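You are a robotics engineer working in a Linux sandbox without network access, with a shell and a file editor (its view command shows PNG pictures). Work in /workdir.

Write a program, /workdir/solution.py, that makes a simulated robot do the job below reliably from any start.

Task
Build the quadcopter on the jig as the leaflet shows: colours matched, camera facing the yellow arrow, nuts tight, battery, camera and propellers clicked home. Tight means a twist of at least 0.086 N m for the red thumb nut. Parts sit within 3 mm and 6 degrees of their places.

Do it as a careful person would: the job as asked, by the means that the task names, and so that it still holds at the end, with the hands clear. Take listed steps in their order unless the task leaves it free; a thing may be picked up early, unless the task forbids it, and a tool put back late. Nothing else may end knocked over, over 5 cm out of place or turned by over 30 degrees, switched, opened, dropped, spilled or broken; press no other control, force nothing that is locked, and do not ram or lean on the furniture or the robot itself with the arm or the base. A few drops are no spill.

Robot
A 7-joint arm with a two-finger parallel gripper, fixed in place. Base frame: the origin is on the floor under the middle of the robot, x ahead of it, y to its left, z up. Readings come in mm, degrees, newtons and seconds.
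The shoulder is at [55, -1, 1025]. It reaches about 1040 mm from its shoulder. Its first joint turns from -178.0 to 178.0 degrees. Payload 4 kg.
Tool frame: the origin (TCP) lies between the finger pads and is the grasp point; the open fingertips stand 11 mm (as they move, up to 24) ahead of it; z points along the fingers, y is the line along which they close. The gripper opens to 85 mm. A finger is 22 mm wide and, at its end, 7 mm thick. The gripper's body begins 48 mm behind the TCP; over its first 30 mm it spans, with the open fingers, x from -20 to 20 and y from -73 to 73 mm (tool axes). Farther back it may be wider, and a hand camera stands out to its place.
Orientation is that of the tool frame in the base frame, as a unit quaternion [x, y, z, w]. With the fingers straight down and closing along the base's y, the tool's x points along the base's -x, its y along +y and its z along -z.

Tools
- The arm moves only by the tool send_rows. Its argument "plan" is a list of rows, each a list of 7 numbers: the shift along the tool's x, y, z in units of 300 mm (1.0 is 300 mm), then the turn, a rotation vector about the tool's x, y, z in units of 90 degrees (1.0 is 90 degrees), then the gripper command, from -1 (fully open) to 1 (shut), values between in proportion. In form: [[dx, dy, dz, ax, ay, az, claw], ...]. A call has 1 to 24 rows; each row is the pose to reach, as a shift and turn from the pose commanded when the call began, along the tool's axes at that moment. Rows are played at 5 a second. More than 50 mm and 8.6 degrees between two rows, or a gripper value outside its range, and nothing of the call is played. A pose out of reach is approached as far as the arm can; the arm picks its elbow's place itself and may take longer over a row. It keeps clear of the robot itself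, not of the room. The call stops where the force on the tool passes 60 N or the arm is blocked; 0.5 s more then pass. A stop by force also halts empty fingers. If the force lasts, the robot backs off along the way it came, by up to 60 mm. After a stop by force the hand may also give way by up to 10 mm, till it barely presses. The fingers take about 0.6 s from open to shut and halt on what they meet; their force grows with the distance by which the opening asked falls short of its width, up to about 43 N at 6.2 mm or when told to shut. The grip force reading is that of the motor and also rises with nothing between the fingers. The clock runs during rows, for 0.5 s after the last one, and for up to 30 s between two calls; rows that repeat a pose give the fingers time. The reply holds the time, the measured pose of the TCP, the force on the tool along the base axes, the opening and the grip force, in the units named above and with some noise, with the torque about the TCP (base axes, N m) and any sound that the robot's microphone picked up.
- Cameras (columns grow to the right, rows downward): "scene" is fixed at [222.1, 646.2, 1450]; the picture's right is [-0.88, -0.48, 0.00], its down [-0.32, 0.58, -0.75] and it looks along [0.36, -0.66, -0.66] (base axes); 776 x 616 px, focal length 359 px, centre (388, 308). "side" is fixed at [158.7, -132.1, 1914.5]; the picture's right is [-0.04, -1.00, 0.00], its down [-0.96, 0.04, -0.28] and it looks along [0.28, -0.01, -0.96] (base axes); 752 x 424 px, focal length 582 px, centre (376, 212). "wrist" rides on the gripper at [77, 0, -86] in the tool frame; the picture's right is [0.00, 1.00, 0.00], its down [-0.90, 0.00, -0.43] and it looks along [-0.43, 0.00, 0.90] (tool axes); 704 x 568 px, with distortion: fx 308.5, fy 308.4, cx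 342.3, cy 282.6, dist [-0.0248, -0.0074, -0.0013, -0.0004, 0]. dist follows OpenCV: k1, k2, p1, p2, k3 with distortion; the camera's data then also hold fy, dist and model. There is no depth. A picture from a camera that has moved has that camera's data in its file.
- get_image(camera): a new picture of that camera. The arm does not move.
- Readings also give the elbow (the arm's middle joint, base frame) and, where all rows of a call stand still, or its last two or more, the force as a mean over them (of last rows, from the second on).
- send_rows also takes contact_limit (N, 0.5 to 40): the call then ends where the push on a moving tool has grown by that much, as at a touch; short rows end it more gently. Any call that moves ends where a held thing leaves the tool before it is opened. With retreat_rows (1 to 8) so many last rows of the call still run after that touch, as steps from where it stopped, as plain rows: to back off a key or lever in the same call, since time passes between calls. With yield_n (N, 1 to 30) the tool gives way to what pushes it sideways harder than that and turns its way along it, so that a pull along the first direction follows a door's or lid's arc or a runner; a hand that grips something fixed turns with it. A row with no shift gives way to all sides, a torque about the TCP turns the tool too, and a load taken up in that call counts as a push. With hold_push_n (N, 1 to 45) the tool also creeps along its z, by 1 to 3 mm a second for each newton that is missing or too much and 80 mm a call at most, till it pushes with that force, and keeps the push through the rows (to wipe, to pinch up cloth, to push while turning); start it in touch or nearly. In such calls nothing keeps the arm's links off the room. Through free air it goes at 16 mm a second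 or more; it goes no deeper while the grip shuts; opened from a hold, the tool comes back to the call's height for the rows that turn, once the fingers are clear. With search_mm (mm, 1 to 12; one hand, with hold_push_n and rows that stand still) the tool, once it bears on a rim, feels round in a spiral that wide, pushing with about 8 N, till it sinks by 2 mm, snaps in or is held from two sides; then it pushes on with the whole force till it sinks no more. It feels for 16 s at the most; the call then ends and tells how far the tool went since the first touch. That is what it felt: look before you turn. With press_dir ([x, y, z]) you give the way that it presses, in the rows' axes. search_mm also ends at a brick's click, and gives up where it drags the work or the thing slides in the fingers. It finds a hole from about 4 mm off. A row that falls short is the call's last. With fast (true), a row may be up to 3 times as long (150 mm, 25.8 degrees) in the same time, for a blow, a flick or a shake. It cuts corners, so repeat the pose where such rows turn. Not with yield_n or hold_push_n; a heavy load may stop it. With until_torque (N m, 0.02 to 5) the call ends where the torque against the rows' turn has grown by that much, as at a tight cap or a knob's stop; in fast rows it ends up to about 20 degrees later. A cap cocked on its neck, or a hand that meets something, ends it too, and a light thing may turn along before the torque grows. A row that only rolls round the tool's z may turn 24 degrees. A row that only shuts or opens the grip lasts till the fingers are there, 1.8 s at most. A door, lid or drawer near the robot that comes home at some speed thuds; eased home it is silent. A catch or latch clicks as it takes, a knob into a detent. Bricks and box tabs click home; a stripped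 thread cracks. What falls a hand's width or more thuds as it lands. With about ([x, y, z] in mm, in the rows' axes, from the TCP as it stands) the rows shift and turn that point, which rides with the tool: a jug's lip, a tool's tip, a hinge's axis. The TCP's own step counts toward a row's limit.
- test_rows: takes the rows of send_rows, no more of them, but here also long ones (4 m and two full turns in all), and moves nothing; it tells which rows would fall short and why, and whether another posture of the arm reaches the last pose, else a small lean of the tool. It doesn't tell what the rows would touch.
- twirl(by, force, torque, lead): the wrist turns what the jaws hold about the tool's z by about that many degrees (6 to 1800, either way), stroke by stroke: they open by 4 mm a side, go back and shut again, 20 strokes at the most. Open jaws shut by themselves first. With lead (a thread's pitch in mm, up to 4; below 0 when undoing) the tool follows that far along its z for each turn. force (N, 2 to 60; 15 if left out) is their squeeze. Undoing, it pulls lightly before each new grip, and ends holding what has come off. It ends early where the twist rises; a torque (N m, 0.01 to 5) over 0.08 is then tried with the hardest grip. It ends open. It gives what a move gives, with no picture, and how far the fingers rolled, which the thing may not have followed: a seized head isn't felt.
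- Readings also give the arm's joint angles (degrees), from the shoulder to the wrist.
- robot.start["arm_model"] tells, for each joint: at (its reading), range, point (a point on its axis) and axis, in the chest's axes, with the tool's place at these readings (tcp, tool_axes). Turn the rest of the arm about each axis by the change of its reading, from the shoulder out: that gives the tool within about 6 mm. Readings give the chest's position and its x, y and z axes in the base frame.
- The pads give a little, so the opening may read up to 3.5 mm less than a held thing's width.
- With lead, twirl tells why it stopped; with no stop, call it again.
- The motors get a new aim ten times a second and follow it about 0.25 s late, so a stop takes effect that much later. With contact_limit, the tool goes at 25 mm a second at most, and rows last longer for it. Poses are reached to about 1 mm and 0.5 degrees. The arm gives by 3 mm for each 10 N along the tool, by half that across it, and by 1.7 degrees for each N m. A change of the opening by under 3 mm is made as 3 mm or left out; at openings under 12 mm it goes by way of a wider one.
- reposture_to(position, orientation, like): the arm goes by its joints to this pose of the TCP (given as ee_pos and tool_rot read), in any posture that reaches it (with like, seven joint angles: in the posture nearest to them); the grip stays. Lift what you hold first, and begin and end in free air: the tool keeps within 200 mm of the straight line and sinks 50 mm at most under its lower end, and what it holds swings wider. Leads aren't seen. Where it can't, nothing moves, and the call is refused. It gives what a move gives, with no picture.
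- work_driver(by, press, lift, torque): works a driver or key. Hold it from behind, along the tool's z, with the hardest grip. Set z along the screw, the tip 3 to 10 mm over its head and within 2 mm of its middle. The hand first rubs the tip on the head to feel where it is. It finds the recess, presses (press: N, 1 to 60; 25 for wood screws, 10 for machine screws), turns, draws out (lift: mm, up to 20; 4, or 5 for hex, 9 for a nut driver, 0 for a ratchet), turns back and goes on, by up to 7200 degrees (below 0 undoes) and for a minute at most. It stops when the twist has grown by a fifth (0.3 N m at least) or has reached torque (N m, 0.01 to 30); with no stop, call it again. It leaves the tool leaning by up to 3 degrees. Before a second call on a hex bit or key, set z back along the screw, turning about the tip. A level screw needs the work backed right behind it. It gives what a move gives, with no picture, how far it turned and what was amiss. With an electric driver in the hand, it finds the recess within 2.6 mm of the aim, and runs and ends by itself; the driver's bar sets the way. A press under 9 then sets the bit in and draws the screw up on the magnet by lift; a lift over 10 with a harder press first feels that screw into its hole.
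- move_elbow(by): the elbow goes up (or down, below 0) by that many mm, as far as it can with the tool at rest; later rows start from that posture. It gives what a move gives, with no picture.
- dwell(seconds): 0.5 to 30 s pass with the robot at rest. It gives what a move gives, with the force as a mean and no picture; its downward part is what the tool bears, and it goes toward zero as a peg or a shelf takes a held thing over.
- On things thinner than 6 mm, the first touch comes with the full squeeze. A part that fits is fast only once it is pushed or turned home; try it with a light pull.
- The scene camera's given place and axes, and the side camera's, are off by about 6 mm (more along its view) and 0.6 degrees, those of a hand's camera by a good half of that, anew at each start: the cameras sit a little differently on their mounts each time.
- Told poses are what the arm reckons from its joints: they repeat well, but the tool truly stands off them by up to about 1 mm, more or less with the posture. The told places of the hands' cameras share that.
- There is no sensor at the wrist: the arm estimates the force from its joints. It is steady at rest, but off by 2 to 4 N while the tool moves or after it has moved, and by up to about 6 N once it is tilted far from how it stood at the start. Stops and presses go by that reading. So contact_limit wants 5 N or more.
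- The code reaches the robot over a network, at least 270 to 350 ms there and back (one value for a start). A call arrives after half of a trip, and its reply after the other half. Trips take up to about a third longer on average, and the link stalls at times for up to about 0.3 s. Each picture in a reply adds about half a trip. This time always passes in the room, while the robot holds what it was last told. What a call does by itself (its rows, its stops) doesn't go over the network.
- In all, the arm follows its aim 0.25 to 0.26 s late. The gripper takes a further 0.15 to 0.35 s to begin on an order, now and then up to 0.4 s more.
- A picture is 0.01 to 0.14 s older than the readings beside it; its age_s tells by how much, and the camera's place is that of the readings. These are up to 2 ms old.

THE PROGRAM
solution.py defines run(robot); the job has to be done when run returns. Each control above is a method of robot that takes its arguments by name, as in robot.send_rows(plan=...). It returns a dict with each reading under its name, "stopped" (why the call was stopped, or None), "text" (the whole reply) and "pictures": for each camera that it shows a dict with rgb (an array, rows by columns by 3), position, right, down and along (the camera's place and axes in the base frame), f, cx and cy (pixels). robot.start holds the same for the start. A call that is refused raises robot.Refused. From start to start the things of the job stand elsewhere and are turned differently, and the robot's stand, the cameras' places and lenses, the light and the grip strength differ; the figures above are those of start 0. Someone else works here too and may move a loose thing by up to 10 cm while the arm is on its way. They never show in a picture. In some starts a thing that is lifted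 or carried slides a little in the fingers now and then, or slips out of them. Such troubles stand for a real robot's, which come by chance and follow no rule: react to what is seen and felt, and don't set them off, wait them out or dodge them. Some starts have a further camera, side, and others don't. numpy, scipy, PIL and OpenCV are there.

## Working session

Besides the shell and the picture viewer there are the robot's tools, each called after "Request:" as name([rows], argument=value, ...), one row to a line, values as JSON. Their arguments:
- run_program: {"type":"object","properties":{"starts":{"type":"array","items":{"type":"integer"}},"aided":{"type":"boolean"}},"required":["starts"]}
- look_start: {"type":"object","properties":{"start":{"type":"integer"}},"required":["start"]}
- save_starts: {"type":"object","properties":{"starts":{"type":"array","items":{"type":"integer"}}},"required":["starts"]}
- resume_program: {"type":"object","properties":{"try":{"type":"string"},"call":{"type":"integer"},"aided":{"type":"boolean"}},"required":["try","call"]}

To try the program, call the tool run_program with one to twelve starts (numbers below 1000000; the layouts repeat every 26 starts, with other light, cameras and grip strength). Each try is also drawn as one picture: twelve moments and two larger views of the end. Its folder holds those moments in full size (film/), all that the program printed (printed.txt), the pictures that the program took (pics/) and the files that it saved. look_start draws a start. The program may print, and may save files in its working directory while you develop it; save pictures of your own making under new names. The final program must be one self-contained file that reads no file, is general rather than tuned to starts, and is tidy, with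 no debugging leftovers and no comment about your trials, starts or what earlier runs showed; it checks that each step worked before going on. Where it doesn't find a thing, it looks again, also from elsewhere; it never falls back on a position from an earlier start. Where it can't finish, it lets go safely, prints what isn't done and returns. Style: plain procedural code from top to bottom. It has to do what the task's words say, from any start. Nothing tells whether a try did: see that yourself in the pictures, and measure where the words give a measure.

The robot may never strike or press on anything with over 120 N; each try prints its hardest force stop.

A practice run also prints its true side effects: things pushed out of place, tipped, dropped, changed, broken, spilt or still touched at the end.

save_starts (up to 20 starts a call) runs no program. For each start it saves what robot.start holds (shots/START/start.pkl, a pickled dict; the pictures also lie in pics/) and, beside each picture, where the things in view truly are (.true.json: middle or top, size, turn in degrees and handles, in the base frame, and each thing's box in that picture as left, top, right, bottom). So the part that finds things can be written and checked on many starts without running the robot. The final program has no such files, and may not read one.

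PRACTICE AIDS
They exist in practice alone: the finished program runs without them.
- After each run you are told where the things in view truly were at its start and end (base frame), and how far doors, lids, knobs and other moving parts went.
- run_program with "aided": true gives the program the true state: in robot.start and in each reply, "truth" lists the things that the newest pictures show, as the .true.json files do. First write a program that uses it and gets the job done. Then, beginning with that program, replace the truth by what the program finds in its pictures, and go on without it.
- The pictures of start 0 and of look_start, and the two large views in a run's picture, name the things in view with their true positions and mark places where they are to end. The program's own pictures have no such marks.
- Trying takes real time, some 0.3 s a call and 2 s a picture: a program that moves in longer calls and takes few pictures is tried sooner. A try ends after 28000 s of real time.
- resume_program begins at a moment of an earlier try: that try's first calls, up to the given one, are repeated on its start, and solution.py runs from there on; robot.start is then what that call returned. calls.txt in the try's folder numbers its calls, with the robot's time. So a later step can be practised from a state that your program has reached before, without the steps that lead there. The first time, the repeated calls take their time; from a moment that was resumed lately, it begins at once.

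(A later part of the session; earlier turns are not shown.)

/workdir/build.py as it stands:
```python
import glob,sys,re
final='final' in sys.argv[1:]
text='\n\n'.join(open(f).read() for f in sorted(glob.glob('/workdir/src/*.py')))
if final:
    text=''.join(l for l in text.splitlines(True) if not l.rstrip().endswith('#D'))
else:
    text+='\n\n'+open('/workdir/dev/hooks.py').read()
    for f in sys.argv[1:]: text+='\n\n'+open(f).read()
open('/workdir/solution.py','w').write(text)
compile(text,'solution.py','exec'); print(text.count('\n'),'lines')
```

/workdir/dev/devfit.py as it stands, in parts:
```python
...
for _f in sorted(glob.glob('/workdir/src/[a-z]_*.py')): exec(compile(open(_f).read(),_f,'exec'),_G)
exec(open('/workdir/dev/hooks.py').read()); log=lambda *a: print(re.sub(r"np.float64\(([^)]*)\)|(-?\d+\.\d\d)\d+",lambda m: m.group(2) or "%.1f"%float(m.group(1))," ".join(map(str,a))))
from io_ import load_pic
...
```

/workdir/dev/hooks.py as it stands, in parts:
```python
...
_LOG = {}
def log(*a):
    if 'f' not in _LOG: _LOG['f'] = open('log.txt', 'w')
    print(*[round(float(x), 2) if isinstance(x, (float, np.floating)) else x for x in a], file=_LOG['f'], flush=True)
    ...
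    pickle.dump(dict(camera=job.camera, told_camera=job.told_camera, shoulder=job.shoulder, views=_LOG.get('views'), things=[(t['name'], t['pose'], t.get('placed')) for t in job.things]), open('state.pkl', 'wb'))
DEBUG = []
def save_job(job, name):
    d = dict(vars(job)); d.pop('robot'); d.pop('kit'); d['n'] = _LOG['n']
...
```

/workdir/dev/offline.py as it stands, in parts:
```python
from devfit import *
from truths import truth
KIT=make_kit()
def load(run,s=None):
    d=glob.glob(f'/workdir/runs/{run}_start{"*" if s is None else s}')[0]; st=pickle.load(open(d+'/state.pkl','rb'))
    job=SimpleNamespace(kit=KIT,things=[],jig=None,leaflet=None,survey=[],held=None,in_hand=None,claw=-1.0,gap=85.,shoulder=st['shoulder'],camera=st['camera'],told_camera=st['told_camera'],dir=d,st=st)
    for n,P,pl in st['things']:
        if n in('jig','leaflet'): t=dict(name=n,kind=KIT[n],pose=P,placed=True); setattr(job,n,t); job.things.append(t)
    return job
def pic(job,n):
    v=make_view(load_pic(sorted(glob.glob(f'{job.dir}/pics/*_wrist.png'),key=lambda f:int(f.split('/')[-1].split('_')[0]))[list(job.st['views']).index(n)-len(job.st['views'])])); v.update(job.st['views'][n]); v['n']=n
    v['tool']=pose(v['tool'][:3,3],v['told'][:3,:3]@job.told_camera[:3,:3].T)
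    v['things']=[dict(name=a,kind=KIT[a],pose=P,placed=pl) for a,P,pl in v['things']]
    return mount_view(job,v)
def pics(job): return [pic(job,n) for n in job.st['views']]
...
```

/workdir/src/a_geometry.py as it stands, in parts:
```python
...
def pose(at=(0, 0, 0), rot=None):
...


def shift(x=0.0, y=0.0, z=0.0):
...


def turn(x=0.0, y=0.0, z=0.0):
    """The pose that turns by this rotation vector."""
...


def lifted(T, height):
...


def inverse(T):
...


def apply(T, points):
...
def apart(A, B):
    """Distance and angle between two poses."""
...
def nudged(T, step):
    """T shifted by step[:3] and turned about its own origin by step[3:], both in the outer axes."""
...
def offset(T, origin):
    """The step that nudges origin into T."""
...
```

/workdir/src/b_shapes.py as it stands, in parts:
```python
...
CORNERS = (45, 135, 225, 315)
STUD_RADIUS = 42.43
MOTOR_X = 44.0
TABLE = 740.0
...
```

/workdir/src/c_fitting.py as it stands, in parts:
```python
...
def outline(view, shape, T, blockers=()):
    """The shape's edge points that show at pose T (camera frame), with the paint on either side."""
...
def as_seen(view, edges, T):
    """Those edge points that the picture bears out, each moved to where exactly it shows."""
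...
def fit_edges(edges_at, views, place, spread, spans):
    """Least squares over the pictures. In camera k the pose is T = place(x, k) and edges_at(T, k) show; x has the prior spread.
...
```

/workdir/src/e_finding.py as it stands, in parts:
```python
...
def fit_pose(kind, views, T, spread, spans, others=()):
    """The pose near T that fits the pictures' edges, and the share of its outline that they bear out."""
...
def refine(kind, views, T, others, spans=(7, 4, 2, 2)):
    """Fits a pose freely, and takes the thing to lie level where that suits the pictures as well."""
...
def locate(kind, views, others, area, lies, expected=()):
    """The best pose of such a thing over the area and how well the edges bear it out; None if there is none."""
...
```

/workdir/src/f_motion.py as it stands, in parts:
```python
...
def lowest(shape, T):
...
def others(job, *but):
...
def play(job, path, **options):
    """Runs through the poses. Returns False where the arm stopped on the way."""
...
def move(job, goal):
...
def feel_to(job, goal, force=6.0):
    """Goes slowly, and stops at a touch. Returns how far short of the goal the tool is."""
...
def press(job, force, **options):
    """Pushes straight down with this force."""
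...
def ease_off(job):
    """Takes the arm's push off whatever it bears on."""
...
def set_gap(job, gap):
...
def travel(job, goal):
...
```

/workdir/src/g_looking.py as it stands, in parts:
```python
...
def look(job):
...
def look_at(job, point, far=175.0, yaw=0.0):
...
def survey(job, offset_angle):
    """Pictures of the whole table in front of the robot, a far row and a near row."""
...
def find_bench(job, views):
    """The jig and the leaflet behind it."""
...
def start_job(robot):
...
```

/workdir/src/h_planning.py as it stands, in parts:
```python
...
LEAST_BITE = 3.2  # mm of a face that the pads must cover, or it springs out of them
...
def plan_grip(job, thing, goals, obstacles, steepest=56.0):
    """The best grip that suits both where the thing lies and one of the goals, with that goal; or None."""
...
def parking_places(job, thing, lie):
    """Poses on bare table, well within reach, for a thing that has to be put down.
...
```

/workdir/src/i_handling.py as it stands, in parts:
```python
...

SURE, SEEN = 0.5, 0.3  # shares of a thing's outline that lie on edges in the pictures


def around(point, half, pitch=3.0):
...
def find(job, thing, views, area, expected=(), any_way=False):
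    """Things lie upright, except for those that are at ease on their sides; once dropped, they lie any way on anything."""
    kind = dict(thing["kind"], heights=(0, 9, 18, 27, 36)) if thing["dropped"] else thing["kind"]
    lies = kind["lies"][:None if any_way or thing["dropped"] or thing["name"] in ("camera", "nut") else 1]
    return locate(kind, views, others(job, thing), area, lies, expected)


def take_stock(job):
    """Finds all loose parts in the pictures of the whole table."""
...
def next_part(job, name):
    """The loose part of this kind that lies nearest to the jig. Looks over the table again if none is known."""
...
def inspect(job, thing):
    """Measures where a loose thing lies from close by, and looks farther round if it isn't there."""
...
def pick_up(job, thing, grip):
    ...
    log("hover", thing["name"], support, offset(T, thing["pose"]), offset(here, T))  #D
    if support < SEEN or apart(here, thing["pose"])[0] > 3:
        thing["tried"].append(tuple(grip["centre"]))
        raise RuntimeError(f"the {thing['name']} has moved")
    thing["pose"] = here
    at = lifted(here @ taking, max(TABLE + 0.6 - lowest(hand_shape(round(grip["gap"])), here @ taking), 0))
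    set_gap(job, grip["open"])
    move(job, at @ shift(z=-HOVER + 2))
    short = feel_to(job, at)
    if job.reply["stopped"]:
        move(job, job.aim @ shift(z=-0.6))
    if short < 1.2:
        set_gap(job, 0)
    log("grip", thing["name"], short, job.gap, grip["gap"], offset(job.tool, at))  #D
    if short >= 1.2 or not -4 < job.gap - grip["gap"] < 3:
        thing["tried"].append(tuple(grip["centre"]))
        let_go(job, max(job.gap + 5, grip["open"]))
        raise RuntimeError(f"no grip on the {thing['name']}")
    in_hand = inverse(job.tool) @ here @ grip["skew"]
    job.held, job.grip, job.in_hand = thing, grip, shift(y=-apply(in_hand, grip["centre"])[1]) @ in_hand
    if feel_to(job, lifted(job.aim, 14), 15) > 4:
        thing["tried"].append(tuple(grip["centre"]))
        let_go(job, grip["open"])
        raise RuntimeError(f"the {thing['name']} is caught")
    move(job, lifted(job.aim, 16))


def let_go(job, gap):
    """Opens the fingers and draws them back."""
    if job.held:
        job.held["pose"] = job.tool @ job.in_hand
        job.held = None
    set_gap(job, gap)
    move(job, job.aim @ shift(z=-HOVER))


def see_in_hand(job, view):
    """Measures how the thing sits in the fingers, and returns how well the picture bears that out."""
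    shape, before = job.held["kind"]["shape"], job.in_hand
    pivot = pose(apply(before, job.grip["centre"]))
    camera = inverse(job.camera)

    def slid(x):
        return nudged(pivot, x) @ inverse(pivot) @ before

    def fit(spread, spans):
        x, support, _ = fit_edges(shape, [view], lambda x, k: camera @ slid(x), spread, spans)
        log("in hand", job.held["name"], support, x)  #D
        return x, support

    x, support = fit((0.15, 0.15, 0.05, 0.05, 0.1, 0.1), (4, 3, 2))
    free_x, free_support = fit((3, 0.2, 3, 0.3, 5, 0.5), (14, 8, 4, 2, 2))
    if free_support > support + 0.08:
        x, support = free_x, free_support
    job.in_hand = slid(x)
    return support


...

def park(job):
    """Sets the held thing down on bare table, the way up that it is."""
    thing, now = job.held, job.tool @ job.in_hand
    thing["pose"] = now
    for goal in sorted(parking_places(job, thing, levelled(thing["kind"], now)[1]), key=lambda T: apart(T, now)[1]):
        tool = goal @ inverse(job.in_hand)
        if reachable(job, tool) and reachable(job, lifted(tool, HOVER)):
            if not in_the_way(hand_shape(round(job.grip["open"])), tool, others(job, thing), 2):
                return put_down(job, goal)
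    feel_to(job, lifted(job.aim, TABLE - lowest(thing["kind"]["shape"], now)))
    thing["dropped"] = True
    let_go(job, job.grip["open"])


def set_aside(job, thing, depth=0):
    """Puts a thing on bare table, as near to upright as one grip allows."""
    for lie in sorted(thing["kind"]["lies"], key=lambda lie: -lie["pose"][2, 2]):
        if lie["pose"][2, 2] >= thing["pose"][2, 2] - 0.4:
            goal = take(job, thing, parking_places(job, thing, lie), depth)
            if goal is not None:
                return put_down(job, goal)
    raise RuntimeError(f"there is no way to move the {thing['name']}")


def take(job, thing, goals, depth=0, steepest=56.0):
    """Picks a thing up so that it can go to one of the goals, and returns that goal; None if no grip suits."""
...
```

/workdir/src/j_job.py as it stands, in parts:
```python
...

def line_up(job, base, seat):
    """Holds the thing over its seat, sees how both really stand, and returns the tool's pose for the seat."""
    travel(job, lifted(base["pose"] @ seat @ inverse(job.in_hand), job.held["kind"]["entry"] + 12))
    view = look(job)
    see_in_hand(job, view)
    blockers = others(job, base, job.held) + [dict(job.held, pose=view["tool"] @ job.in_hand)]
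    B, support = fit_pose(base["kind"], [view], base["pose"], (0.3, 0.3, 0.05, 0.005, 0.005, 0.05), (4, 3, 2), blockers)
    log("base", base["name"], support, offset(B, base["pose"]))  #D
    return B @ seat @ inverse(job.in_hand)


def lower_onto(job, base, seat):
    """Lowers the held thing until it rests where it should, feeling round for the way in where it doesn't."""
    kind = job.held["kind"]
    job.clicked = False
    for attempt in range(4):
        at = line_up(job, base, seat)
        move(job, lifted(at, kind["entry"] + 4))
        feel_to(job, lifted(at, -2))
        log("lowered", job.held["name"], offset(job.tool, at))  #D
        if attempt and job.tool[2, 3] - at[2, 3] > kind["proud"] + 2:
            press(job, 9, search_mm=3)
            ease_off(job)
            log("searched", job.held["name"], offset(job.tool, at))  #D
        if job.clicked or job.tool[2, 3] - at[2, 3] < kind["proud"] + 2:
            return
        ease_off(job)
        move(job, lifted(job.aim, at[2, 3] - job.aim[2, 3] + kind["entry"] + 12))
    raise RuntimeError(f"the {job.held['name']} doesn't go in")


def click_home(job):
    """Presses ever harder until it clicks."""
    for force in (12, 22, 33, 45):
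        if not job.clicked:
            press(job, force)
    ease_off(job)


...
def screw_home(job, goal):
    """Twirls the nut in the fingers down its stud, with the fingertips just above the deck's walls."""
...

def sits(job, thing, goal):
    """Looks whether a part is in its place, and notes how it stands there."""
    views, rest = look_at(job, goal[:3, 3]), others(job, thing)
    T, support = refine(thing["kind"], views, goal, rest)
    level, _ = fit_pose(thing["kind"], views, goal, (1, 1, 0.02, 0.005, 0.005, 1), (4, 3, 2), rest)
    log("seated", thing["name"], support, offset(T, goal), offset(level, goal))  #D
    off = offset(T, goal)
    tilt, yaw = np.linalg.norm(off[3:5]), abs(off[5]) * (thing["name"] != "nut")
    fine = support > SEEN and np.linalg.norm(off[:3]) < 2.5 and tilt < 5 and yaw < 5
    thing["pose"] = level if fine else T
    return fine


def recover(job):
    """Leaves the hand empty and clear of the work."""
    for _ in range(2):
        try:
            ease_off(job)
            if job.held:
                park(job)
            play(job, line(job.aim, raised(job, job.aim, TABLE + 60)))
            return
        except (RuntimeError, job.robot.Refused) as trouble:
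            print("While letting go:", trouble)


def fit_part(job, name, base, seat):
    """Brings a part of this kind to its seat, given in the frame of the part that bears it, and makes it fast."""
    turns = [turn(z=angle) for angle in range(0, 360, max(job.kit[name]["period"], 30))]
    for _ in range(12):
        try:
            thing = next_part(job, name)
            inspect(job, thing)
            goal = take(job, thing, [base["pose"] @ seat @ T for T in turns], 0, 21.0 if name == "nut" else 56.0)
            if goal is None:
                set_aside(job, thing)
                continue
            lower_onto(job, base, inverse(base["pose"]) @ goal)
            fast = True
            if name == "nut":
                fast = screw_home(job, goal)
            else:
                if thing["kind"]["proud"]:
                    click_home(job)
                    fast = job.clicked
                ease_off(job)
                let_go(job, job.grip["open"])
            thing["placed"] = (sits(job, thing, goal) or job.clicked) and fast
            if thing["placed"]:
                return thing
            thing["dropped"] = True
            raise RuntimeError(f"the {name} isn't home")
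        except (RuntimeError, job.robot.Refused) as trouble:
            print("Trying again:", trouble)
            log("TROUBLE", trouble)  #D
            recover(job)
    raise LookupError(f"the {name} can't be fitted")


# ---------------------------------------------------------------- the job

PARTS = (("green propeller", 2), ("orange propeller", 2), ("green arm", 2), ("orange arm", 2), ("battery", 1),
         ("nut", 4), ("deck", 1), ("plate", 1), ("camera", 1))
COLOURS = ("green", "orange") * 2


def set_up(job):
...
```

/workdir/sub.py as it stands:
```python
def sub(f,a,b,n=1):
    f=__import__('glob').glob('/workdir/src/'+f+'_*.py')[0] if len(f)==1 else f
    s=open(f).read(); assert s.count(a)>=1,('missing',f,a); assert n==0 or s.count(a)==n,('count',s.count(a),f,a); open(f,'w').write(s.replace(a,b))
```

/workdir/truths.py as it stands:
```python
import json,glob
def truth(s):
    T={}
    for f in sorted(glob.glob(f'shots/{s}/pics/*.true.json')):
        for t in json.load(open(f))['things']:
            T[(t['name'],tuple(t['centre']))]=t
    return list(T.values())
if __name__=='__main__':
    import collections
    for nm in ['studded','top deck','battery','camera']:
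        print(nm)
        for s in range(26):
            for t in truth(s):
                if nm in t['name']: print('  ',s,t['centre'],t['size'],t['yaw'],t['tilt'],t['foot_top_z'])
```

```bash
cd /workdir && cat > /tmp/e2.py <<'EOF'
from sub import sub
import re
s=open('src/i_handling.py').read()
a=s.index('    short = feel_to(job, at)'); b=s.index('def let_go')
s=s[:a]+'''    short = feel_to(job, at)
    if job.reply["stopped"]:
        move(job, job.aim @ shift(z=-0.6))
    deep = short < min(2.0, grip["bite"] - LEAST_BITE)
    if deep:
        set_gap(job, 0)
    log("grip", thing["name"], short, job.gap, grip["gap"], offset(job.tool, at))  #D
    if not deep or not -4 < job.gap - grip["gap"] < 3:
        thing["tried"].append(tuple(grip["centre"]))
        let_go(job, max(job.gap + 5, grip["open"]))
        raise RuntimeError(f"no grip on the {thing['name']}")
    in_hand = inverse(job.tool) @ here @ grip["skew"]
    job.held, job.grip, job.in_hand = thing, grip, shift(y=-apply(in_hand, grip["centre"])[1]) @ in_hand
    note_hold(job)
    if feel_to(job, lifted(job.aim, 14), 15) > 4:
        thing["tried"].append(tuple(grip["centre"]))
        let_go(job, grip["open"])
        raise RuntimeError(f"the {thing['name']} is caught")
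    move(job, lifted(job.aim, 16))


'''+s[b:]
a=s.index('def see_in_hand'); b=s.index('def park(')
s=s[:a]+'''def slid(job, step):
    """The held thing's pose in the tool frame after this step about the grip's middle."""
    pivot = pose(apply(job.as_taken, job.grip["centre"]))
    return nudged(pivot, step) @ inverse(pivot) @ job.as_taken


def note_hold(job):
    """Measures how the thing sits in the fingers, and notes its edges, by which a slide will show."""
    view, shape, camera = look(job), job.held["kind"]["shape"], inverse(job.camera)
    job.as_taken = job.in_hand
    step, support = fit_edges(lambda T, k: outline(view, shape, T), [view], lambda x, k: camera @ slid(job, x),
                              (0.7, 0.1, 0.02, 0.03, 0.03, 0.5), (6, 4, 2, 2))
    if support > SEEN:
        job.in_hand = job.as_taken = slid(job, step)
    edges = outline(view, shape, camera @ job.in_hand)
    job.marks = as_seen(view, edges, camera @ job.in_hand) if edges else None
    log("hold", job.held["name"], support, step, edges and len(job.marks["point"]))  #D
    if support < SEEN:
        job.held["tried"].append(tuple(job.grip["centre"]))
        let_go(job, job.grip["open"])
        raise RuntimeError("the part doesn't sit in the fingers as it should")


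def see_in_hand(job, view):
    """Measures how far the thing has slid since it was taken. Returns whether it is still fit to be put in."""
    def fit(spread, spans):
        found = fit_edges(lambda T, k: job.marks, [view], lambda x, k: inverse(job.camera) @ slid(job, x), spread, spans)
        log("in hand", job.held["name"], found[1], found[0])  #D
        return found

    step, support = fit([0.001] * 6, (2,))
    for spans in ((4, 3, 2), (18, 12, 7, 4, 2, 2)):
        free_step, free_support = fit((1.5, 0.1, 3, 0.3, 5, 1), spans)
        if free_support > support + 0.12:
            step, support = free_step, free_support
    job.in_hand = slid(job, step)
    return support > 0.15 and np.linalg.norm(step[3:]) < 3.5 and job.grip["bite"] - step[2] > LEAST_BITE


def put_down(job, goal):
    """Sets the held thing down on the table, or as near to it as the fingers get."""
    travel(job, lifted(goal @ inverse(job.in_hand), 25))
    see_in_hand(job, look(job))
    at = goal @ inverse(job.in_hand)
    move(job, lifted(at, 20))
    feel_to(job, lifted(at, TABLE - lowest(job.held["kind"]["shape"], goal) - 1.5))
    ease_off(job)
    let_go(job, job.grip["open"])


'''+s[b:]
open('src/i_handling.py','w').write(s)
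sub('i','''            goal = take(job, thing, parking_places(job, thing, lie), depth)
            if goal is not None:
                return put_down(job, goal)
''','''            places = parking_places(job, thing, lie)
            for fall in (0, 3, 6):
                goal = take(job, thing, [lifted(T, fall) for T in places], depth)
                if goal is not None:
                    return put_down(job, goal)
''')
s=open('src/j_job.py').read()
a=s.index('def line_up'); b=s.index('def click_home')
s=s[:a]+'''def line_up(job, base, seat):
    """Holds the thing over its seat, sees how both really stand, and returns the tool's pose for the seat."""
    travel(job, lifted(base["pose"] @ seat @ inverse(job.in_hand), job.held["kind"]["entry"] + 12))
    view = look(job)
    if not see_in_hand(job, view):
        raise RuntimeError(f"the {job.held['name']} has slid in the fingers")
    blockers = others(job, base, job.held) + [dict(job.held, pose=view["tool"] @ job.in_hand)]
    B, support = fit_pose(base["kind"], [view], base["pose"], (0.5, 0.5, 0.02, 0.005, 0.005, 0.1), (6, 4, 2, 2), blockers)
    log("base", base["name"], support, offset(B, base["pose"]))  #D
    if support < 0.15:
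        raise RuntimeError(f"the {base['name']} isn't seen in its place")
    return B @ seat @ inverse(job.in_hand)


def lower_onto(job, base, seat):
    """Lowers the held thing until it rests where it should, feeling round for the way in where it doesn't."""
    kind = job.held["kind"]
    job.clicked = False
    for _ in range(2):
        at = line_up(job, base, seat)
        move(job, lifted(at, kind["entry"] + 5))
        feel_to(job, lifted(at, -3))
        log("lowered", job.held["name"], offset(job.tool, at))  #D
        if job.tool[2, 3] - at[2, 3] > kind["proud"] + 2.2 and not job.clicked:
            press(job, 10, search_mm=3)
            log("searched", job.held["name"], offset(job.tool, at))  #D
        if job.clicked or job.tool[2, 3] - at[2, 3] < kind["proud"] + 3:
            return
        ease_off(job)
        move(job, lifted(job.aim, at[2, 3] - job.aim[2, 3] + kind["entry"] + 12))
    raise RuntimeError(f"the {job.held['name']} doesn't go in")


'''+s[b:]
a=s.index('def sits'); b=s.index('def recover')
s=s[:a]+'''def follow(job, thing, views):
    """Notes how a fitted part stands within its play."""
    T, support = fit_pose(thing["kind"], views, thing["pose"], (1, 1, 0.02, 0.005, 0.005, 0.5), (6, 4, 2, 2), others(job, thing))
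    log("follow", thing["name"], support, offset(T, thing["pose"])[[0, 1, 5]])  #D
    if support > SEEN + 0.1:
        thing["pose"] = T
    return support


def is_off(thing, T, place):
    off = offset(T, place)
    return np.linalg.norm(off[:3]) > 2.8 or np.linalg.norm(off[3:5]) > 4 or (abs(off[5]) > 5 and thing["name"] != "nut")


def sits(job, thing, base, seat):
    """Looks whether a part is in its place, and notes how it and the parts that bear others stand."""
    thing["pose"] = base["pose"] @ seat
    views = look_at(job, thing["pose"][:3, 3])
    for part in [thing] + [t for t in others(job) if t["placed"] and t["name"].split()[-1] in ("plate", "arm", "deck")]:
        follow(job, part, views)
    T, support = refine(thing["kind"], views, thing["pose"], others(job, thing))
    log("seated", thing["name"], support, offset(T, base["pose"] @ seat))  #D
    if support < SEEN or is_off(thing, T, base["pose"] @ seat):
        thing["pose"] = T
        return False
    return True


def check_work(job, fitted):
    """After a mishap over the jig: takes a part that is clearly out of its place, and all later ones, for loose again."""
    views = look_at(job, job.jig["pose"][:3, 3], 230)
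    for index, (part, (_, bearer, seat)) in enumerate(zip(fitted[1:], STEPS), 1):
        support = follow(job, part, views)
        if support < SURE:
            T, elsewhere = find(job, dict(part, dropped=True), views, around(part["pose"][:3, 3], 60), [part["pose"]])
            log("check", part["name"], support, elsewhere, T is not None and offset(T, part["pose"]))  #D
            if elsewhere > max(support + 0.2, SURE):
                part["pose"] = T
        if is_off(part, part["pose"], fitted[bearer]["pose"] @ seat):
            for thing in fitted[index:]:
                thing["placed"], thing["dropped"] = False, True
            return fitted[:index]
    return fitted


'''+s[b:]
a=s.index('def fit_part')
s=s[:a]+'''def fit_part(job, name, base, seat):
    """Brings a part of this kind to its seat, given in the frame of the part that bears it, and makes it fast."""
    thing = next_part(job, name)
    inspect(job, thing)
    turns = [turn(z=angle) for angle in range(0, 360, max(thing["kind"]["period"], 30))]
    goal = take(job, thing, [base["pose"] @ seat @ T for T in turns], 0, 21.0 if name == "nut" else 56.0)
    if goal is None:
        set_aside(job, thing)
        return None
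    lower_onto(job, base, inverse(base["pose"]) @ goal)
    fast = True
    if name == "nut":
        fast = screw_home(job, goal)
    else:
        if thing["kind"]["proud"]:
            click_home(job)
            fast = job.clicked
        ease_off(job)
        let_go(job, job.grip["open"])
    thing["placed"] = (sits(job, thing, base, seat) or job.clicked) and fast
    if not thing["placed"]:
        thing["dropped"] = True
        raise RuntimeError(f"the {name} isn't home")
    return thing


# ---------------------------------------------------------------- the job

PARTS = (("green propeller", 2), ("orange propeller", 2), ("green arm", 2), ("orange arm", 2), ("battery", 1),
         ("nut", 4), ("deck", 1), ("plate", 1), ("camera", 1))
COLOURS = ("green", "orange") * 2
# The leaflet's steps: the part, the step whose part bears it (0 is the jig), and its seat there.
STEPS = ([("plate", 0, shift(z=10))]
         + [(colour + " arm", 1, turn(z=angle) @ shift(76, 0, 3)) for angle, colour in zip(CORNERS, COLOURS)]
         + [("deck", 1, shift(z=8))]
         + [("nut", 6, turn(z=angle) @ shift(STUD_RADIUS, 0, 10)) for angle in CORNERS]
         + [("battery", 6, shift(0, -12, 16.1)), ("camera", 6, shift(0, 55, 17.4))]
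         + [(colour + " propeller", 2 + i, shift(MOTOR_X, 0, 27.4)) for i, colour in enumerate(COLOURS)])


def set_up(job):
    find_bench(job, survey(job, 0))
    job.things += [{"name": name, "kind": job.kit[name], "pose": None, "placed": False, "dropped": False, "tried": [], "views": []}
                   for name, count in PARTS for _ in range(count)]
    take_stock(job)


def build(job):
    fitted, tries, mishap = [job.jig], [0] * len(STEPS), False
    while len(fitted) <= len(STEPS):
        name, bearer, seat = STEPS[len(fitted) - 1]
        tries[len(fitted) - 1] += 1
        if tries[len(fitted) - 1] > 14:
            raise LookupError(f"the {name} can't be fitted")
        try:
            if mishap:
                fitted, mishap = check_work(job, fitted), False
                continue
            thing = fit_part(job, name, fitted[bearer], seat)
            fitted += [thing] if thing else []
            log("STEP", len(fitted) - 1, name, truth_of(job, name))  #D
        except (RuntimeError, job.robot.Refused) as trouble:
            print("Trying again:", trouble)
            log("TROUBLE", trouble)  #D
            mishap = len(fitted) > 1 and apart(job.tool, job.jig["pose"])[0] < 190
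            recover(job)


def run(robot):
    job = start_job(robot)
    try:
        set_up(job)
        build(job)
        print("The quadcopter is built.")
    except (RuntimeError, LookupError, robot.Refused) as trouble:
        print(f"Not done: {trouble}. Not fitted:", ", ".join(thing["name"] for thing in job.things if not thing["placed"]))
    recover(job)
'''
open('src/j_job.py','w').write(s)
sub('j','''find(job, dict(part, dropped=True), views, around(part["pose"][:3, 3], 60), [part["pose"]])''','''locate(dict(part["kind"], heights=ANY_HEIGHT), views, others(job, part), around(part["pose"][:3, 3], 60),
                                  part["kind"]["lies"][:1], [part["pose"]])''')
sub('i','''heights=(0, 9, 18, 27, 36))''','''heights=ANY_HEIGHT)''')
sub('i','''that lie on edges in the pictures
''','''that lie on edges in the pictures
ANY_HEIGHT = (0, 9, 18, 27, 36)
''')
sub('dev/hooks.py','DEBUG = []','''DEBUG = []
def truth_of(job, name): return round(time.time() - _LOG.setdefault('t0', time.time())), round(time.process_time())''')
EOF
python /tmp/e2.py && python build.py && cat dev/devfit.py | head -40
```

```text
1601 lines
import sys; sys.path[:0]=['/workdir/dev','/workdir']
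import glob,re
_G=globals()
for _f in sorted(glob.glob('/workdir/src/[a-z]_*.py')): exec(compile(open(_f).read(),_f,'exec'),_G)
exec(open('/workdir/dev/hooks.py').read()); log=lambda *a: print(re.sub(r"np.float64\(([^)]*)\)|(-?\d+\.\d\d)\d+",lambda m: m.group(2) or "%.1f"%float(m.group(1))," ".join(map(str,a))))
from io_ import load_pic
from mont import mont
MOUNT0=pose((77,0,-86),np.array([[0,1,0],[-0.9028,0,-0.4301],[-0.4301,0,0.9028]]).T)
def V(run,n,cam='wrist'):
    v=make_view(load_pic(glob.glob(f'/workdir/runs/{run}*/pics/{n:03d}_{cam}.png')[0]))
    if cam=='wrist':
        for poly in ([(0,425),(130,400),(172,355),(200,325),(232,325),(240,372),(205,470),(215,490),(470,490),(485,468),(440,372),(448,323),(484,323),(515,355),(560,400),(704,420),(704,568),(0,568)],):
            cv2.fillPoly(v['hidden'],[np.array(poly)],1)
    return v
def draw(view,items,s=3,margin=25,gamma=0.7,box=None):
    pts=[]
    for shape,T in items:
        e=outline(view,shape,T)
        if e: pts.append((project(view,apply(T,e['point'])),e['border']))
    allp=np.vstack([p for p,_ in pts]) if pts else np.array([[0,0],[704,568]])
    H,W=view['rgb'].shape[:2]
    x0,y0=np.maximum(allp.min(0)-margin,0).astype(int); x1,y1=np.minimum(allp.max(0)+margin,(W,H)).astype(int)
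    if box: x0,y0,x1,y1=box
    if s>20: s=s/max(x1-x0,y1-y0)
    im=(np.clip(view['rgb'][y0:y1,x0:x1,::-1]*0.8,0,1)**gamma*255).astype(np.uint8)
    im=cv2.resize(im,None,fx=s,fy=s,interpolation=cv2.INTER_CUBIC)
    for p,b in pts:
        for q,bb in zip(p,b):
            cv2.circle(im,tuple((((q-(x0,y0))+0.5)*s*16-8).astype(int)),16,(255,0,255) if bb else (255,255,0),-1,cv2.LINE_AA,4)
    return im
def fit_params(build,par,free,views,place,spread,spans=(4,3,2,2,2),psig=2.0,verbose=True):
    """fit pose vector x and named shape parameters"""
    par=dict(par); x=np.zeros(len(spread)); spread=np.array(spread,float); p0=np.array([par[n] for n in free],float)
    for span in spans:
        sol=build(**par); shape=make_shape(sol,1.5); C=shape['corners']
        dC=[(np.vstack([c for c,_ in build(**{**par,n:par[n]+0.01})])-C)/0.01 for n in free]
        Js=[];ms=[];ws=[]
        for k,v in enumerate(views):
            T=place(x,k); e=outline(v,shape,T)
            if not e: continue
```

```bash
cd /workdir && cat > dev/t_flip.py <<'EOF'
from offline import *
t0=time.time()
job=load('017',sys.argv[1]); job.survey=[pic(job,n) for n in list(job.st['views'])[:11]]; J=job.jig['pose']
def step(t):
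    for lie in sorted(t['kind']['lies'], key=lambda lie: -lie['pose'][2,2]):
        if lie['pose'][2,2]>=t['pose'][2,2]-0.4:
            places=parking_places(job,t,lie)
            for fall in (0,3,6):
                t0=time.time(); p=plan_grip(job,t,[lifted(T,fall) for T in places],others(job,t)); print('  lie up',round(lie['pose'][2,2]),'fall',fall,len(places),round(time.time()-t0,1))
                if p: return lifted(p[1],-fall)
for name,lie,xy,yaw in (('nut',1,(400,330),0),('nut',1,(700,-330),0),('nut',2,(330,330),40),('camera',1,(650,330),100),('camera',2,(300,-330),200),('camera',3,(300,-330),200),('camera',4,(300,-330),200),('green arm',1,(300,-330),200),('battery',1,(300,-330),200),('deck',1,(400,-330),200)):
    t=dict(name=name,kind=KIT[name],pose=shift(*xy,TABLE)@turn(z=yaw)@KIT[name]['lies'][lie]['pose'],placed=False,tried=[],dropped=False,views=[]); job.things=job.things[:2]+[t]
    print(name,lie,xy)
    for i in range(4):
        P=step(t)
        if P is None: print('STUCK'); break
        t['pose']=P
        if P[2,2]>0.9: break
EOF
python dev/t_flip.py 15 2>&1 | grep -v "inf 1500 None" | cut -c1-120
```

```text
nut 1 (400, 330)
  lie up 1 fall 0 72 0.1
  lie up 1 fall 3 72 0.1
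  lie up 1 fall 6 72 0.1
plan nut inf 1301 None
  lie up 0 fall 0 24 0.3
plan nut inf 1301 None
  lie up 0 fall 3 24 0.1
plan nut 12.90 1301 ((0, 0, 2.3), 0.5, 45, 45, 0, 4.0, -7.0, 90)
  lie up 0 fall 6 24 0.3
plan nut inf 1080 None
  lie up 1 fall 0 72 0.4
plan nut 12.30 1079 ((0, 0, 2.3), 0.5, 35, 55, 0, 4.0, -0.0, -90)
  lie up 1 fall 3 72 0.5
nut 1 (700, -330)
  lie up 1 fall 0 72 0.1
  lie up 1 fall 3 72 0.1
  lie up 1 fall 6 72 0.1
  lie up 0 fall 0 24 0.1
  lie up 0 fall 3 24 0.1
  lie up 0 fall 6 24 0.1
  lie up -1 fall 0 72 2.4
  lie up -1 fall 3 72 2.5
  lie up -1 fall 6 72 2.5
STUCK
nut 2 (330, 330)
plan nut inf 1249 None
  lie up 1 fall 0 72 0.4
plan nut 12.10 1247 ((0, 0, 2.3), 0.5, 45, 45, 0, 4.7, 3.0, -90)
  lie up 1 fall 3 72 0.4
camera 1 (650, 330)
  lie up 1 fall 0 72 0.0
  lie up 1 fall 3 72 0.0
  lie up 1 fall 6 72 0.0
plan camera 3.95 -1 ((0, 4.15, 5.1), 2.5, 0, 0, 0, 12.0, 0.0, -90)
  lie up 0 fall 0 24 2.8
plan camera 10.03 818 ((0, 4.15, 5.1), 2.5, 45, 45, 0, 12.0, 7.0, -90)
  lie up 1 fall 0 72 0.9
camera 2 (300, -330)
plan camera 9.98 888 ((0, 4.15, 5.1), 2.5, 45, 45, 0, 12.0, 7.0, 90)
  lie up 1 fall 0 72 1.0
camera 3 (300, -330)
  lie up 1 fall 0 72 0.0
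  lie up 1 fall 3 72 0.0
  lie up 1 fall 6 72 0.0
plan camera 12.97 1250 ((0, 4.15, 5.1), 0.5, 45, 45, 0, 6.5, 0.0, -90)
  lie up 0 fall 0 24 0.2
plan camera 10.05 512 ((0, 4.15, 5.1), 2.5, 45, 45, 0, 12.0, 7.0, -90)
  lie up 1 fall 0 72 1.5
camera 4 (300, -330)
  lie up 1 fall 0 72 0.0
  lie up 1 fall 3 72 0.0
  lie up 1 fall 6 72 0.0
  lie up 0 fall 0 24 0.0
  lie up 0 fall 3 24 0.0
  lie up 0 fall 6 24 0.0
  lie up 0 fall 0 24 0.0
  lie up 0 fall 3 24 0.0
  lie up 0 fall 6 24 0.0
plan camera 3.15 1188 ((0, 0, 2), 2.5, 0, 0, 0, 15.0, -0.0, 0)
  lie up 0 fall 0 24 0.6
plan camera 8.78 1460 ((0, 0, 2), 2.5, 35, 55, 0, 15.0, -0.0, 180)
  lie up 1 fall 0 72 0.1
green arm 1 (300, -330)
  lie up 1 fall 0 41 0.0
  lie up 1 fall 3 41 0.0
  lie up 1 fall 6 41 0.0
plan green arm 5.01 1066 ((44.0, 0, 17.9), 0.5, 0, 0, 0, 11.0, 0.0, 0)
  lie up 0 fall 0 18 0.8
plan green arm 9.76 1381 ((44.0, 0, 17.9), 2.5, 40, 50, 0, 7.0, 0.0, 180)
  lie up 1 fall 0 72 0.2
battery 1 (300, -330)
plan battery 10.26 1417 ((0, 0, 0), 2.5, 45, 45, 0, 14.0, -0.0, -90)
  lie up 1 fall 0 68 0.3
deck 1 (400, -330)
  lie up 1 fall 0 16 0.0
  lie up 1 fall 3 16 0.0
  lie up 1 fall 6 16 0.0
plan deck 5.47 1184 ((0, 57, 1.5), 2.5, 0, 0, 0, 6.0, 0.0, 0)
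  lie up -1 fall 0 16 1.1
  lie up 1 fall 0 24 0.0
  lie up 1 fall 3 24 0.0
  lie up 1 fall 6 24 0.0
plan deck 5.43 1206 ((0, 57, 1.5), 2.5, 0, 0, 0, 6.0, 0.0, 0)
  lie up -1 fall 0 24 0.7
  lie up 1 fall 0 24 0.0
  lie up 1 fall 3 24 0.0
  lie up 1 fall 6 24 0.0
plan deck 5.43 1206 ((0, 57, 1.5), 2.5, 0, 0, 0, 6.0, 0.0, 0)
  lie up -1 fall 0 24 0.7
  lie up 1 fall 0 24 0.0
  lie up 1 fall 3 24 0.0
  lie up 1 fall 6 24 0.0
plan deck 5.43 1206 ((0, 57, 1.5), 2.5, 0, 0, 0, 6.0, 0.0, 0)
  lie up -1 fall 0 24 0.7
```

Request:
run_program(starts=[26,27,41,50])

```text
start 26: the program ran to its end; ended at 1680 s after 593 calls; force stops 0; side effects: none; picture: runs/018_start26/film.png
truly, at the start (base frame, mm): studded bottom plate middle [504.0, -300.0, 765.0], turned 10.0 degrees; green motor arm middle [379.0, 97.0, 758.0], turned -169.0 degrees; orange motor arm middle [617.0, 4.0, 758.0], turned 127.0 degrees; green motor arm middle [310.0, -140.0, 758.0], turned -77.0 degrees; orange motor arm middle [461.0, 364.0, 758.0], turned -81.0 degrees; top deck middle [616.0, -322.0, 758.0], turned -1.0 degrees; red thumb nut middle [625.0, 170.0, 747.0], turned -16.0 degrees; red thumb nut middle [411.0, -57.0, 756.0], turned 11.0 degrees; red thumb nut middle [356.0, 332.0, 747.0], turned 62.0 degrees; red thumb nut middle [350.0, 5.0, 747.0], turned -108.0 degrees; blue flight battery middle [618.0, -187.0, 753.0], turned -4.0 degrees; white nose camera middle [506.0, 124.0, 750.0], turned 160.0 degrees; green two-blade propeller middle [478.0, -596.0, 764.0], turned -49.0 degrees; orange two-blade propeller middle [525.0, -561.0, 764.0], turned -56.0 degrees; green two-blade propeller middle [617.0, -491.0, 764.0], turned -51.0 degrees; orange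 two-blade propeller middle [571.0, -526.0, 764.0], turned -58.0 degrees
truly, at the end (base frame, mm): studded bottom plate middle [461.0, -146.0, 770.0], turned 90.0 degrees; green motor arm middle [515.0, -199.0, 781.0], turned -45.0 degrees; orange motor arm middle [407.0, -198.0, 781.0], turned -135.0 degrees; green motor arm middle [408.0, -92.0, 781.0], turned 135.0 degrees; orange motor arm middle [514.0, -92.0, 781.0], turned 45.0 degrees; top deck middle [461.0, -146.0, 774.0], turned -90.0 degrees; red thumb nut middle [490.0, -176.0, 778.0], turned -82.0 degrees; red thumb nut middle [431.0, -115.0, 778.0], turned 61.0 degrees; red thumb nut middle [491.0, -116.0, 778.0], turned -40.0 degrees; red thumb nut middle [430.0, -175.0, 778.0], turned 123.0 degrees; blue flight battery middle [473.0, -145.0, 785.0], turned 90.0 degrees; white nose camera middle [402.0, -146.0, 786.0], turned -90.0 degrees; green two-blade propeller middle [546.0, -230.0, 791.0], turned -46.0 degrees; orange two-blade propeller middle [546.0, -61.0, 791.0], turned 46.0 degrees; green two-blade propeller middle [377.0, -61.0, 791.0], turned -47.0 degrees; orange two-blade propeller middle [376.0, -230.0, 791.0], turned 47.0 degrees
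Trying again: the green propeller isn't home
Trying again: the orange arm isn't seen in its place
The quadcopter is built.

start 27: the program ran to its end; ended at 1667 s after 558 calls; force stops 0; side effects: none; picture: runs/018_start27/film.png
truly, at the start (base frame, mm): studded bottom plate middle [447.0, 119.0, 767.0], turned 15.0 degrees; green motor arm middle [146.0, 425.0, 758.0], turned 146.0 degrees; orange motor arm middle [256.0, 395.0, 758.0], turned 39.0 degrees; green motor arm middle [251.0, 522.0, 758.0], turned -94.0 degrees; orange motor arm middle [153.0, 762.0, 758.0], turned 1.0 degrees; top deck middle [576.0, 291.0, 762.0], turned 167.0 degrees; red thumb nut middle [298.0, 673.0, 747.0], turned 104.0 degrees; red thumb nut middle [450.0, 738.0, 747.0], turned -40.0 degrees; red thumb nut middle [-1.0, 628.0, 747.0], turned -51.0 degrees; red thumb nut middle [180.0, 472.0, 747.0], turned -80.0 degrees; blue flight battery middle [356.0, 571.0, 753.0], turned -62.0 degrees; white nose camera middle [38.0, 604.0, 750.0], turned -158.0 degrees; green two-blade propeller middle [698.0, 114.0, 764.0], turned -54.0 degrees; orange two-blade propeller middle [747.0, 144.0, 764.0], turned -61.0 degrees; green two-blade propeller middle [846.0, 205.0, 764.0], turned -56.0 degrees; orange two-blade propeller middle [796.0, 175.0, 764.0], turned -63.0 degrees
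truly, at the end (base frame, mm): studded bottom plate middle [427.0, 364.0, 770.0], turned -45.0 degrees; green motor arm middle [503.0, 364.0, 781.0], turned 1.0 degrees; orange motor arm middle [427.0, 289.0, 781.0], turned -89.0 degrees; green motor arm middle [352.0, 364.0, 781.0], turned -180.0 degrees; orange motor arm middle [427.0, 439.0, 781.0], turned 90.0 degrees; top deck middle [428.0, 365.0, 774.0], turned -45.0 degrees; red thumb nut middle [427.0, 322.0, 778.0], turned 139.0 degrees; red thumb nut middle [470.0, 364.0, 778.0], turned -8.0 degrees; red thumb nut middle [427.0, 406.0, 778.0], turned -149.0 degrees; red thumb nut middle [385.0, 364.0, 778.0], turned 138.0 degrees; blue flight battery middle [436.0, 373.0, 785.0], turned -45.0 degrees; white nose camera middle [386.0, 323.0, 786.0], turned -45.0 degrees; green two-blade propeller middle [308.0, 363.0, 791.0], turned -1.0 degrees; orange two-blade propeller middle [428.0, 244.0, 791.0], turned 92.0 degrees; green two-blade propeller middle [547.0, 365.0, 791.0], turned -2.0 degrees; orange two-blade propeller middle [427.0, 483.0, 791.0], turned 92.0 degrees
The quadcopter is built.

start 41: the program ran to its end; ended at 2014 s after 752 calls; force stops 0; side effects: none; picture: runs/018_start41/film.png
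truly, at the start (base frame, mm): studded bottom plate middle [449.0, -194.0, 766.0], turned 1.0 degrees; green motor arm middle [596.0, 169.0, 758.0], turned 77.0 degrees; orange motor arm middle [538.0, 380.0, 758.0], turned -73.0 degrees; green motor arm middle [504.0, 173.0, 758.0], turned 70.0 degrees; orange motor arm middle [319.0, 161.0, 758.0], turned 66.0 degrees; top deck middle [316.0, -69.0, 752.0], turned -165.0 degrees; red thumb nut middle [717.0, 321.0, 747.0], turned 161.0 degrees; red thumb nut middle [289.0, 246.0, 747.0], turned -154.0 degrees; red thumb nut middle [531.0, 8.0, 756.0], turned 35.0 degrees; red thumb nut middle [397.0, 115.0, 747.0], turned -171.0 degrees; blue flight battery middle [753.0, 152.0, 753.0], turned 8.0 degrees; white nose camera middle [534.0, 280.0, 750.0], turned 167.0 degrees; green two-blade propeller middle [363.0, -434.0, 764.0], turned -71.0 degrees; orange two-blade propeller middle [419.0, -419.0, 764.0], turned -78.0 degrees; green two-blade propeller middle [530.0, -388.0, 764.0], turned -73.0 degrees; orange two-blade propeller middle [474.0, -404.0, 764.0], turned -80.0 degrees
truly, at the end (base frame, mm): studded bottom plate middle [460.0, -45.0, 770.0], turned 90.0 degrees; green motor arm middle [513.0, -99.0, 781.0], turned -45.0 degrees; orange motor arm middle [513.0, 9.0, 781.0], turned 45.0 degrees; green motor arm middle [406.0, 9.0, 781.0], turned 135.0 degrees; orange motor arm middle [407.0, -98.0, 781.0], turned -135.0 degrees; top deck middle [461.0, -45.0, 774.0], turned -90.0 degrees; red thumb nut middle [490.0, -15.0, 778.0], turned 146.0 degrees; red thumb nut middle [490.0, -75.0, 778.0], turned 141.0 degrees; red thumb nut middle [430.0, -75.0, 778.0], turned -110.0 degrees;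 red thumb nut middle [430.0, -15.0, 778.0], turned 65.0 degrees; blue flight battery middle [473.0, -45.0, 785.0], turned -90.0 degrees; white nose camera middle [401.0, -45.0, 786.0], turned -90.0 degrees; green two-blade propeller middle [545.0, -130.0, 791.0], turned -46.0 degrees; orange two-blade propeller middle [544.0, 40.0, 791.0], turned 48.0 degrees; green two-blade propeller middle [374.0, 40.0, 792.0], turned -46.0 degrees; orange two-blade propeller middle [375.0, -129.0, 791.0], turned 47.0 degrees
Trying again: the green arm has slid in the fingers
Trying again: the nut was in the way
Trying again: the nut slipped out of the fingers
Trying again: the orange arm isn't seen in its place
Trying again: the orange arm isn't seen in its place
The quadcopter is built.

start 50: the program ran to its end; ended at 1679 s after 583 calls; force stops 0; side effects: none; picture: runs/018_start50/film.png
truly, at the start (base frame, mm): studded bottom plate middle [586.0, 67.0, 764.0], turned 90.0 degrees; green motor arm middle [246.0, 325.0, 758.0], turned 129.0 degrees; orange motor arm middle [588.0, 461.0, 758.0], turned 87.0 degrees; green motor arm middle [496.0, 659.0, 758.0], turned 38.0 degrees; orange motor arm middle [345.0, 391.0, 758.0], turned 105.0 degrees; top deck middle [713.0, 236.0, 757.0], turned -114.0 degrees; red thumb nut middle [172.0, 584.0, 747.0], turned -107.0 degrees; red thumb nut middle [282.0, 513.0, 747.0], turned 83.0 degrees; red thumb nut middle [119.0, 633.0, 747.0], turned 158.0 degrees; red thumb nut middle [438.0, 429.0, 748.0], turned 43.0 degrees; blue flight battery middle [415.0, 487.0, 753.0], turned -106.0 degrees; white nose camera middle [397.0, 616.0, 750.0], turned 35.0 degrees; green two-blade propeller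 middle [739.0, -44.0, 764.0], turned -35.0 degrees; orange two-blade propeller middle [776.0, 1.0, 764.0], turned -42.0 degrees; green two-blade propeller middle [848.0, 92.0, 764.0], turned -37.0 degrees; orange two-blade propeller middle [812.0, 46.0, 764.0], turned -44.0 degrees
truly, at the end (base frame, mm): studded bottom plate middle [499.0, 294.0, 770.0], turned 135.0 degrees; green motor arm middle [423.0, 294.0, 781.0], turned 180.0 degrees; orange motor arm middle [499.0, 369.0, 781.0], turned 90.0 degrees; green motor arm middle [575.0, 294.0, 781.0], turned 0.0 degrees; orange motor arm middle [499.0, 219.0, 781.0], turned -90.0 degrees; top deck middle [499.0, 294.0, 774.0], turned -45.0 degrees; red thumb nut middle [541.0, 294.0, 778.0], turned -160.0 degrees; red thumb nut middle [499.0, 252.0, 778.0], turned -62.0 degrees; red thumb nut middle [499.0, 337.0, 778.0], turned 76.0 degrees; red thumb nut middle [456.0, 294.0, 778.0], turned -162.0 degrees; blue flight battery middle [508.0, 303.0, 785.0], turned -45.0 degrees; white nose camera middle [458.0, 253.0, 786.0], turned -45.0 degrees; green two-blade propeller middle [619.0, 294.0, 792.0], turned -1.0 degrees; orange two-blade propeller middle [499.0, 414.0, 791.0], turned 91.0 degrees; green two-blade propeller middle [379.0, 294.0, 791.0], turned 0.0 degrees; orange two-blade propeller middle [498.0, 175.0, 791.0], turned 91.0 degrees
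Trying again: the battery was in the way
The quadcopter is built.
```

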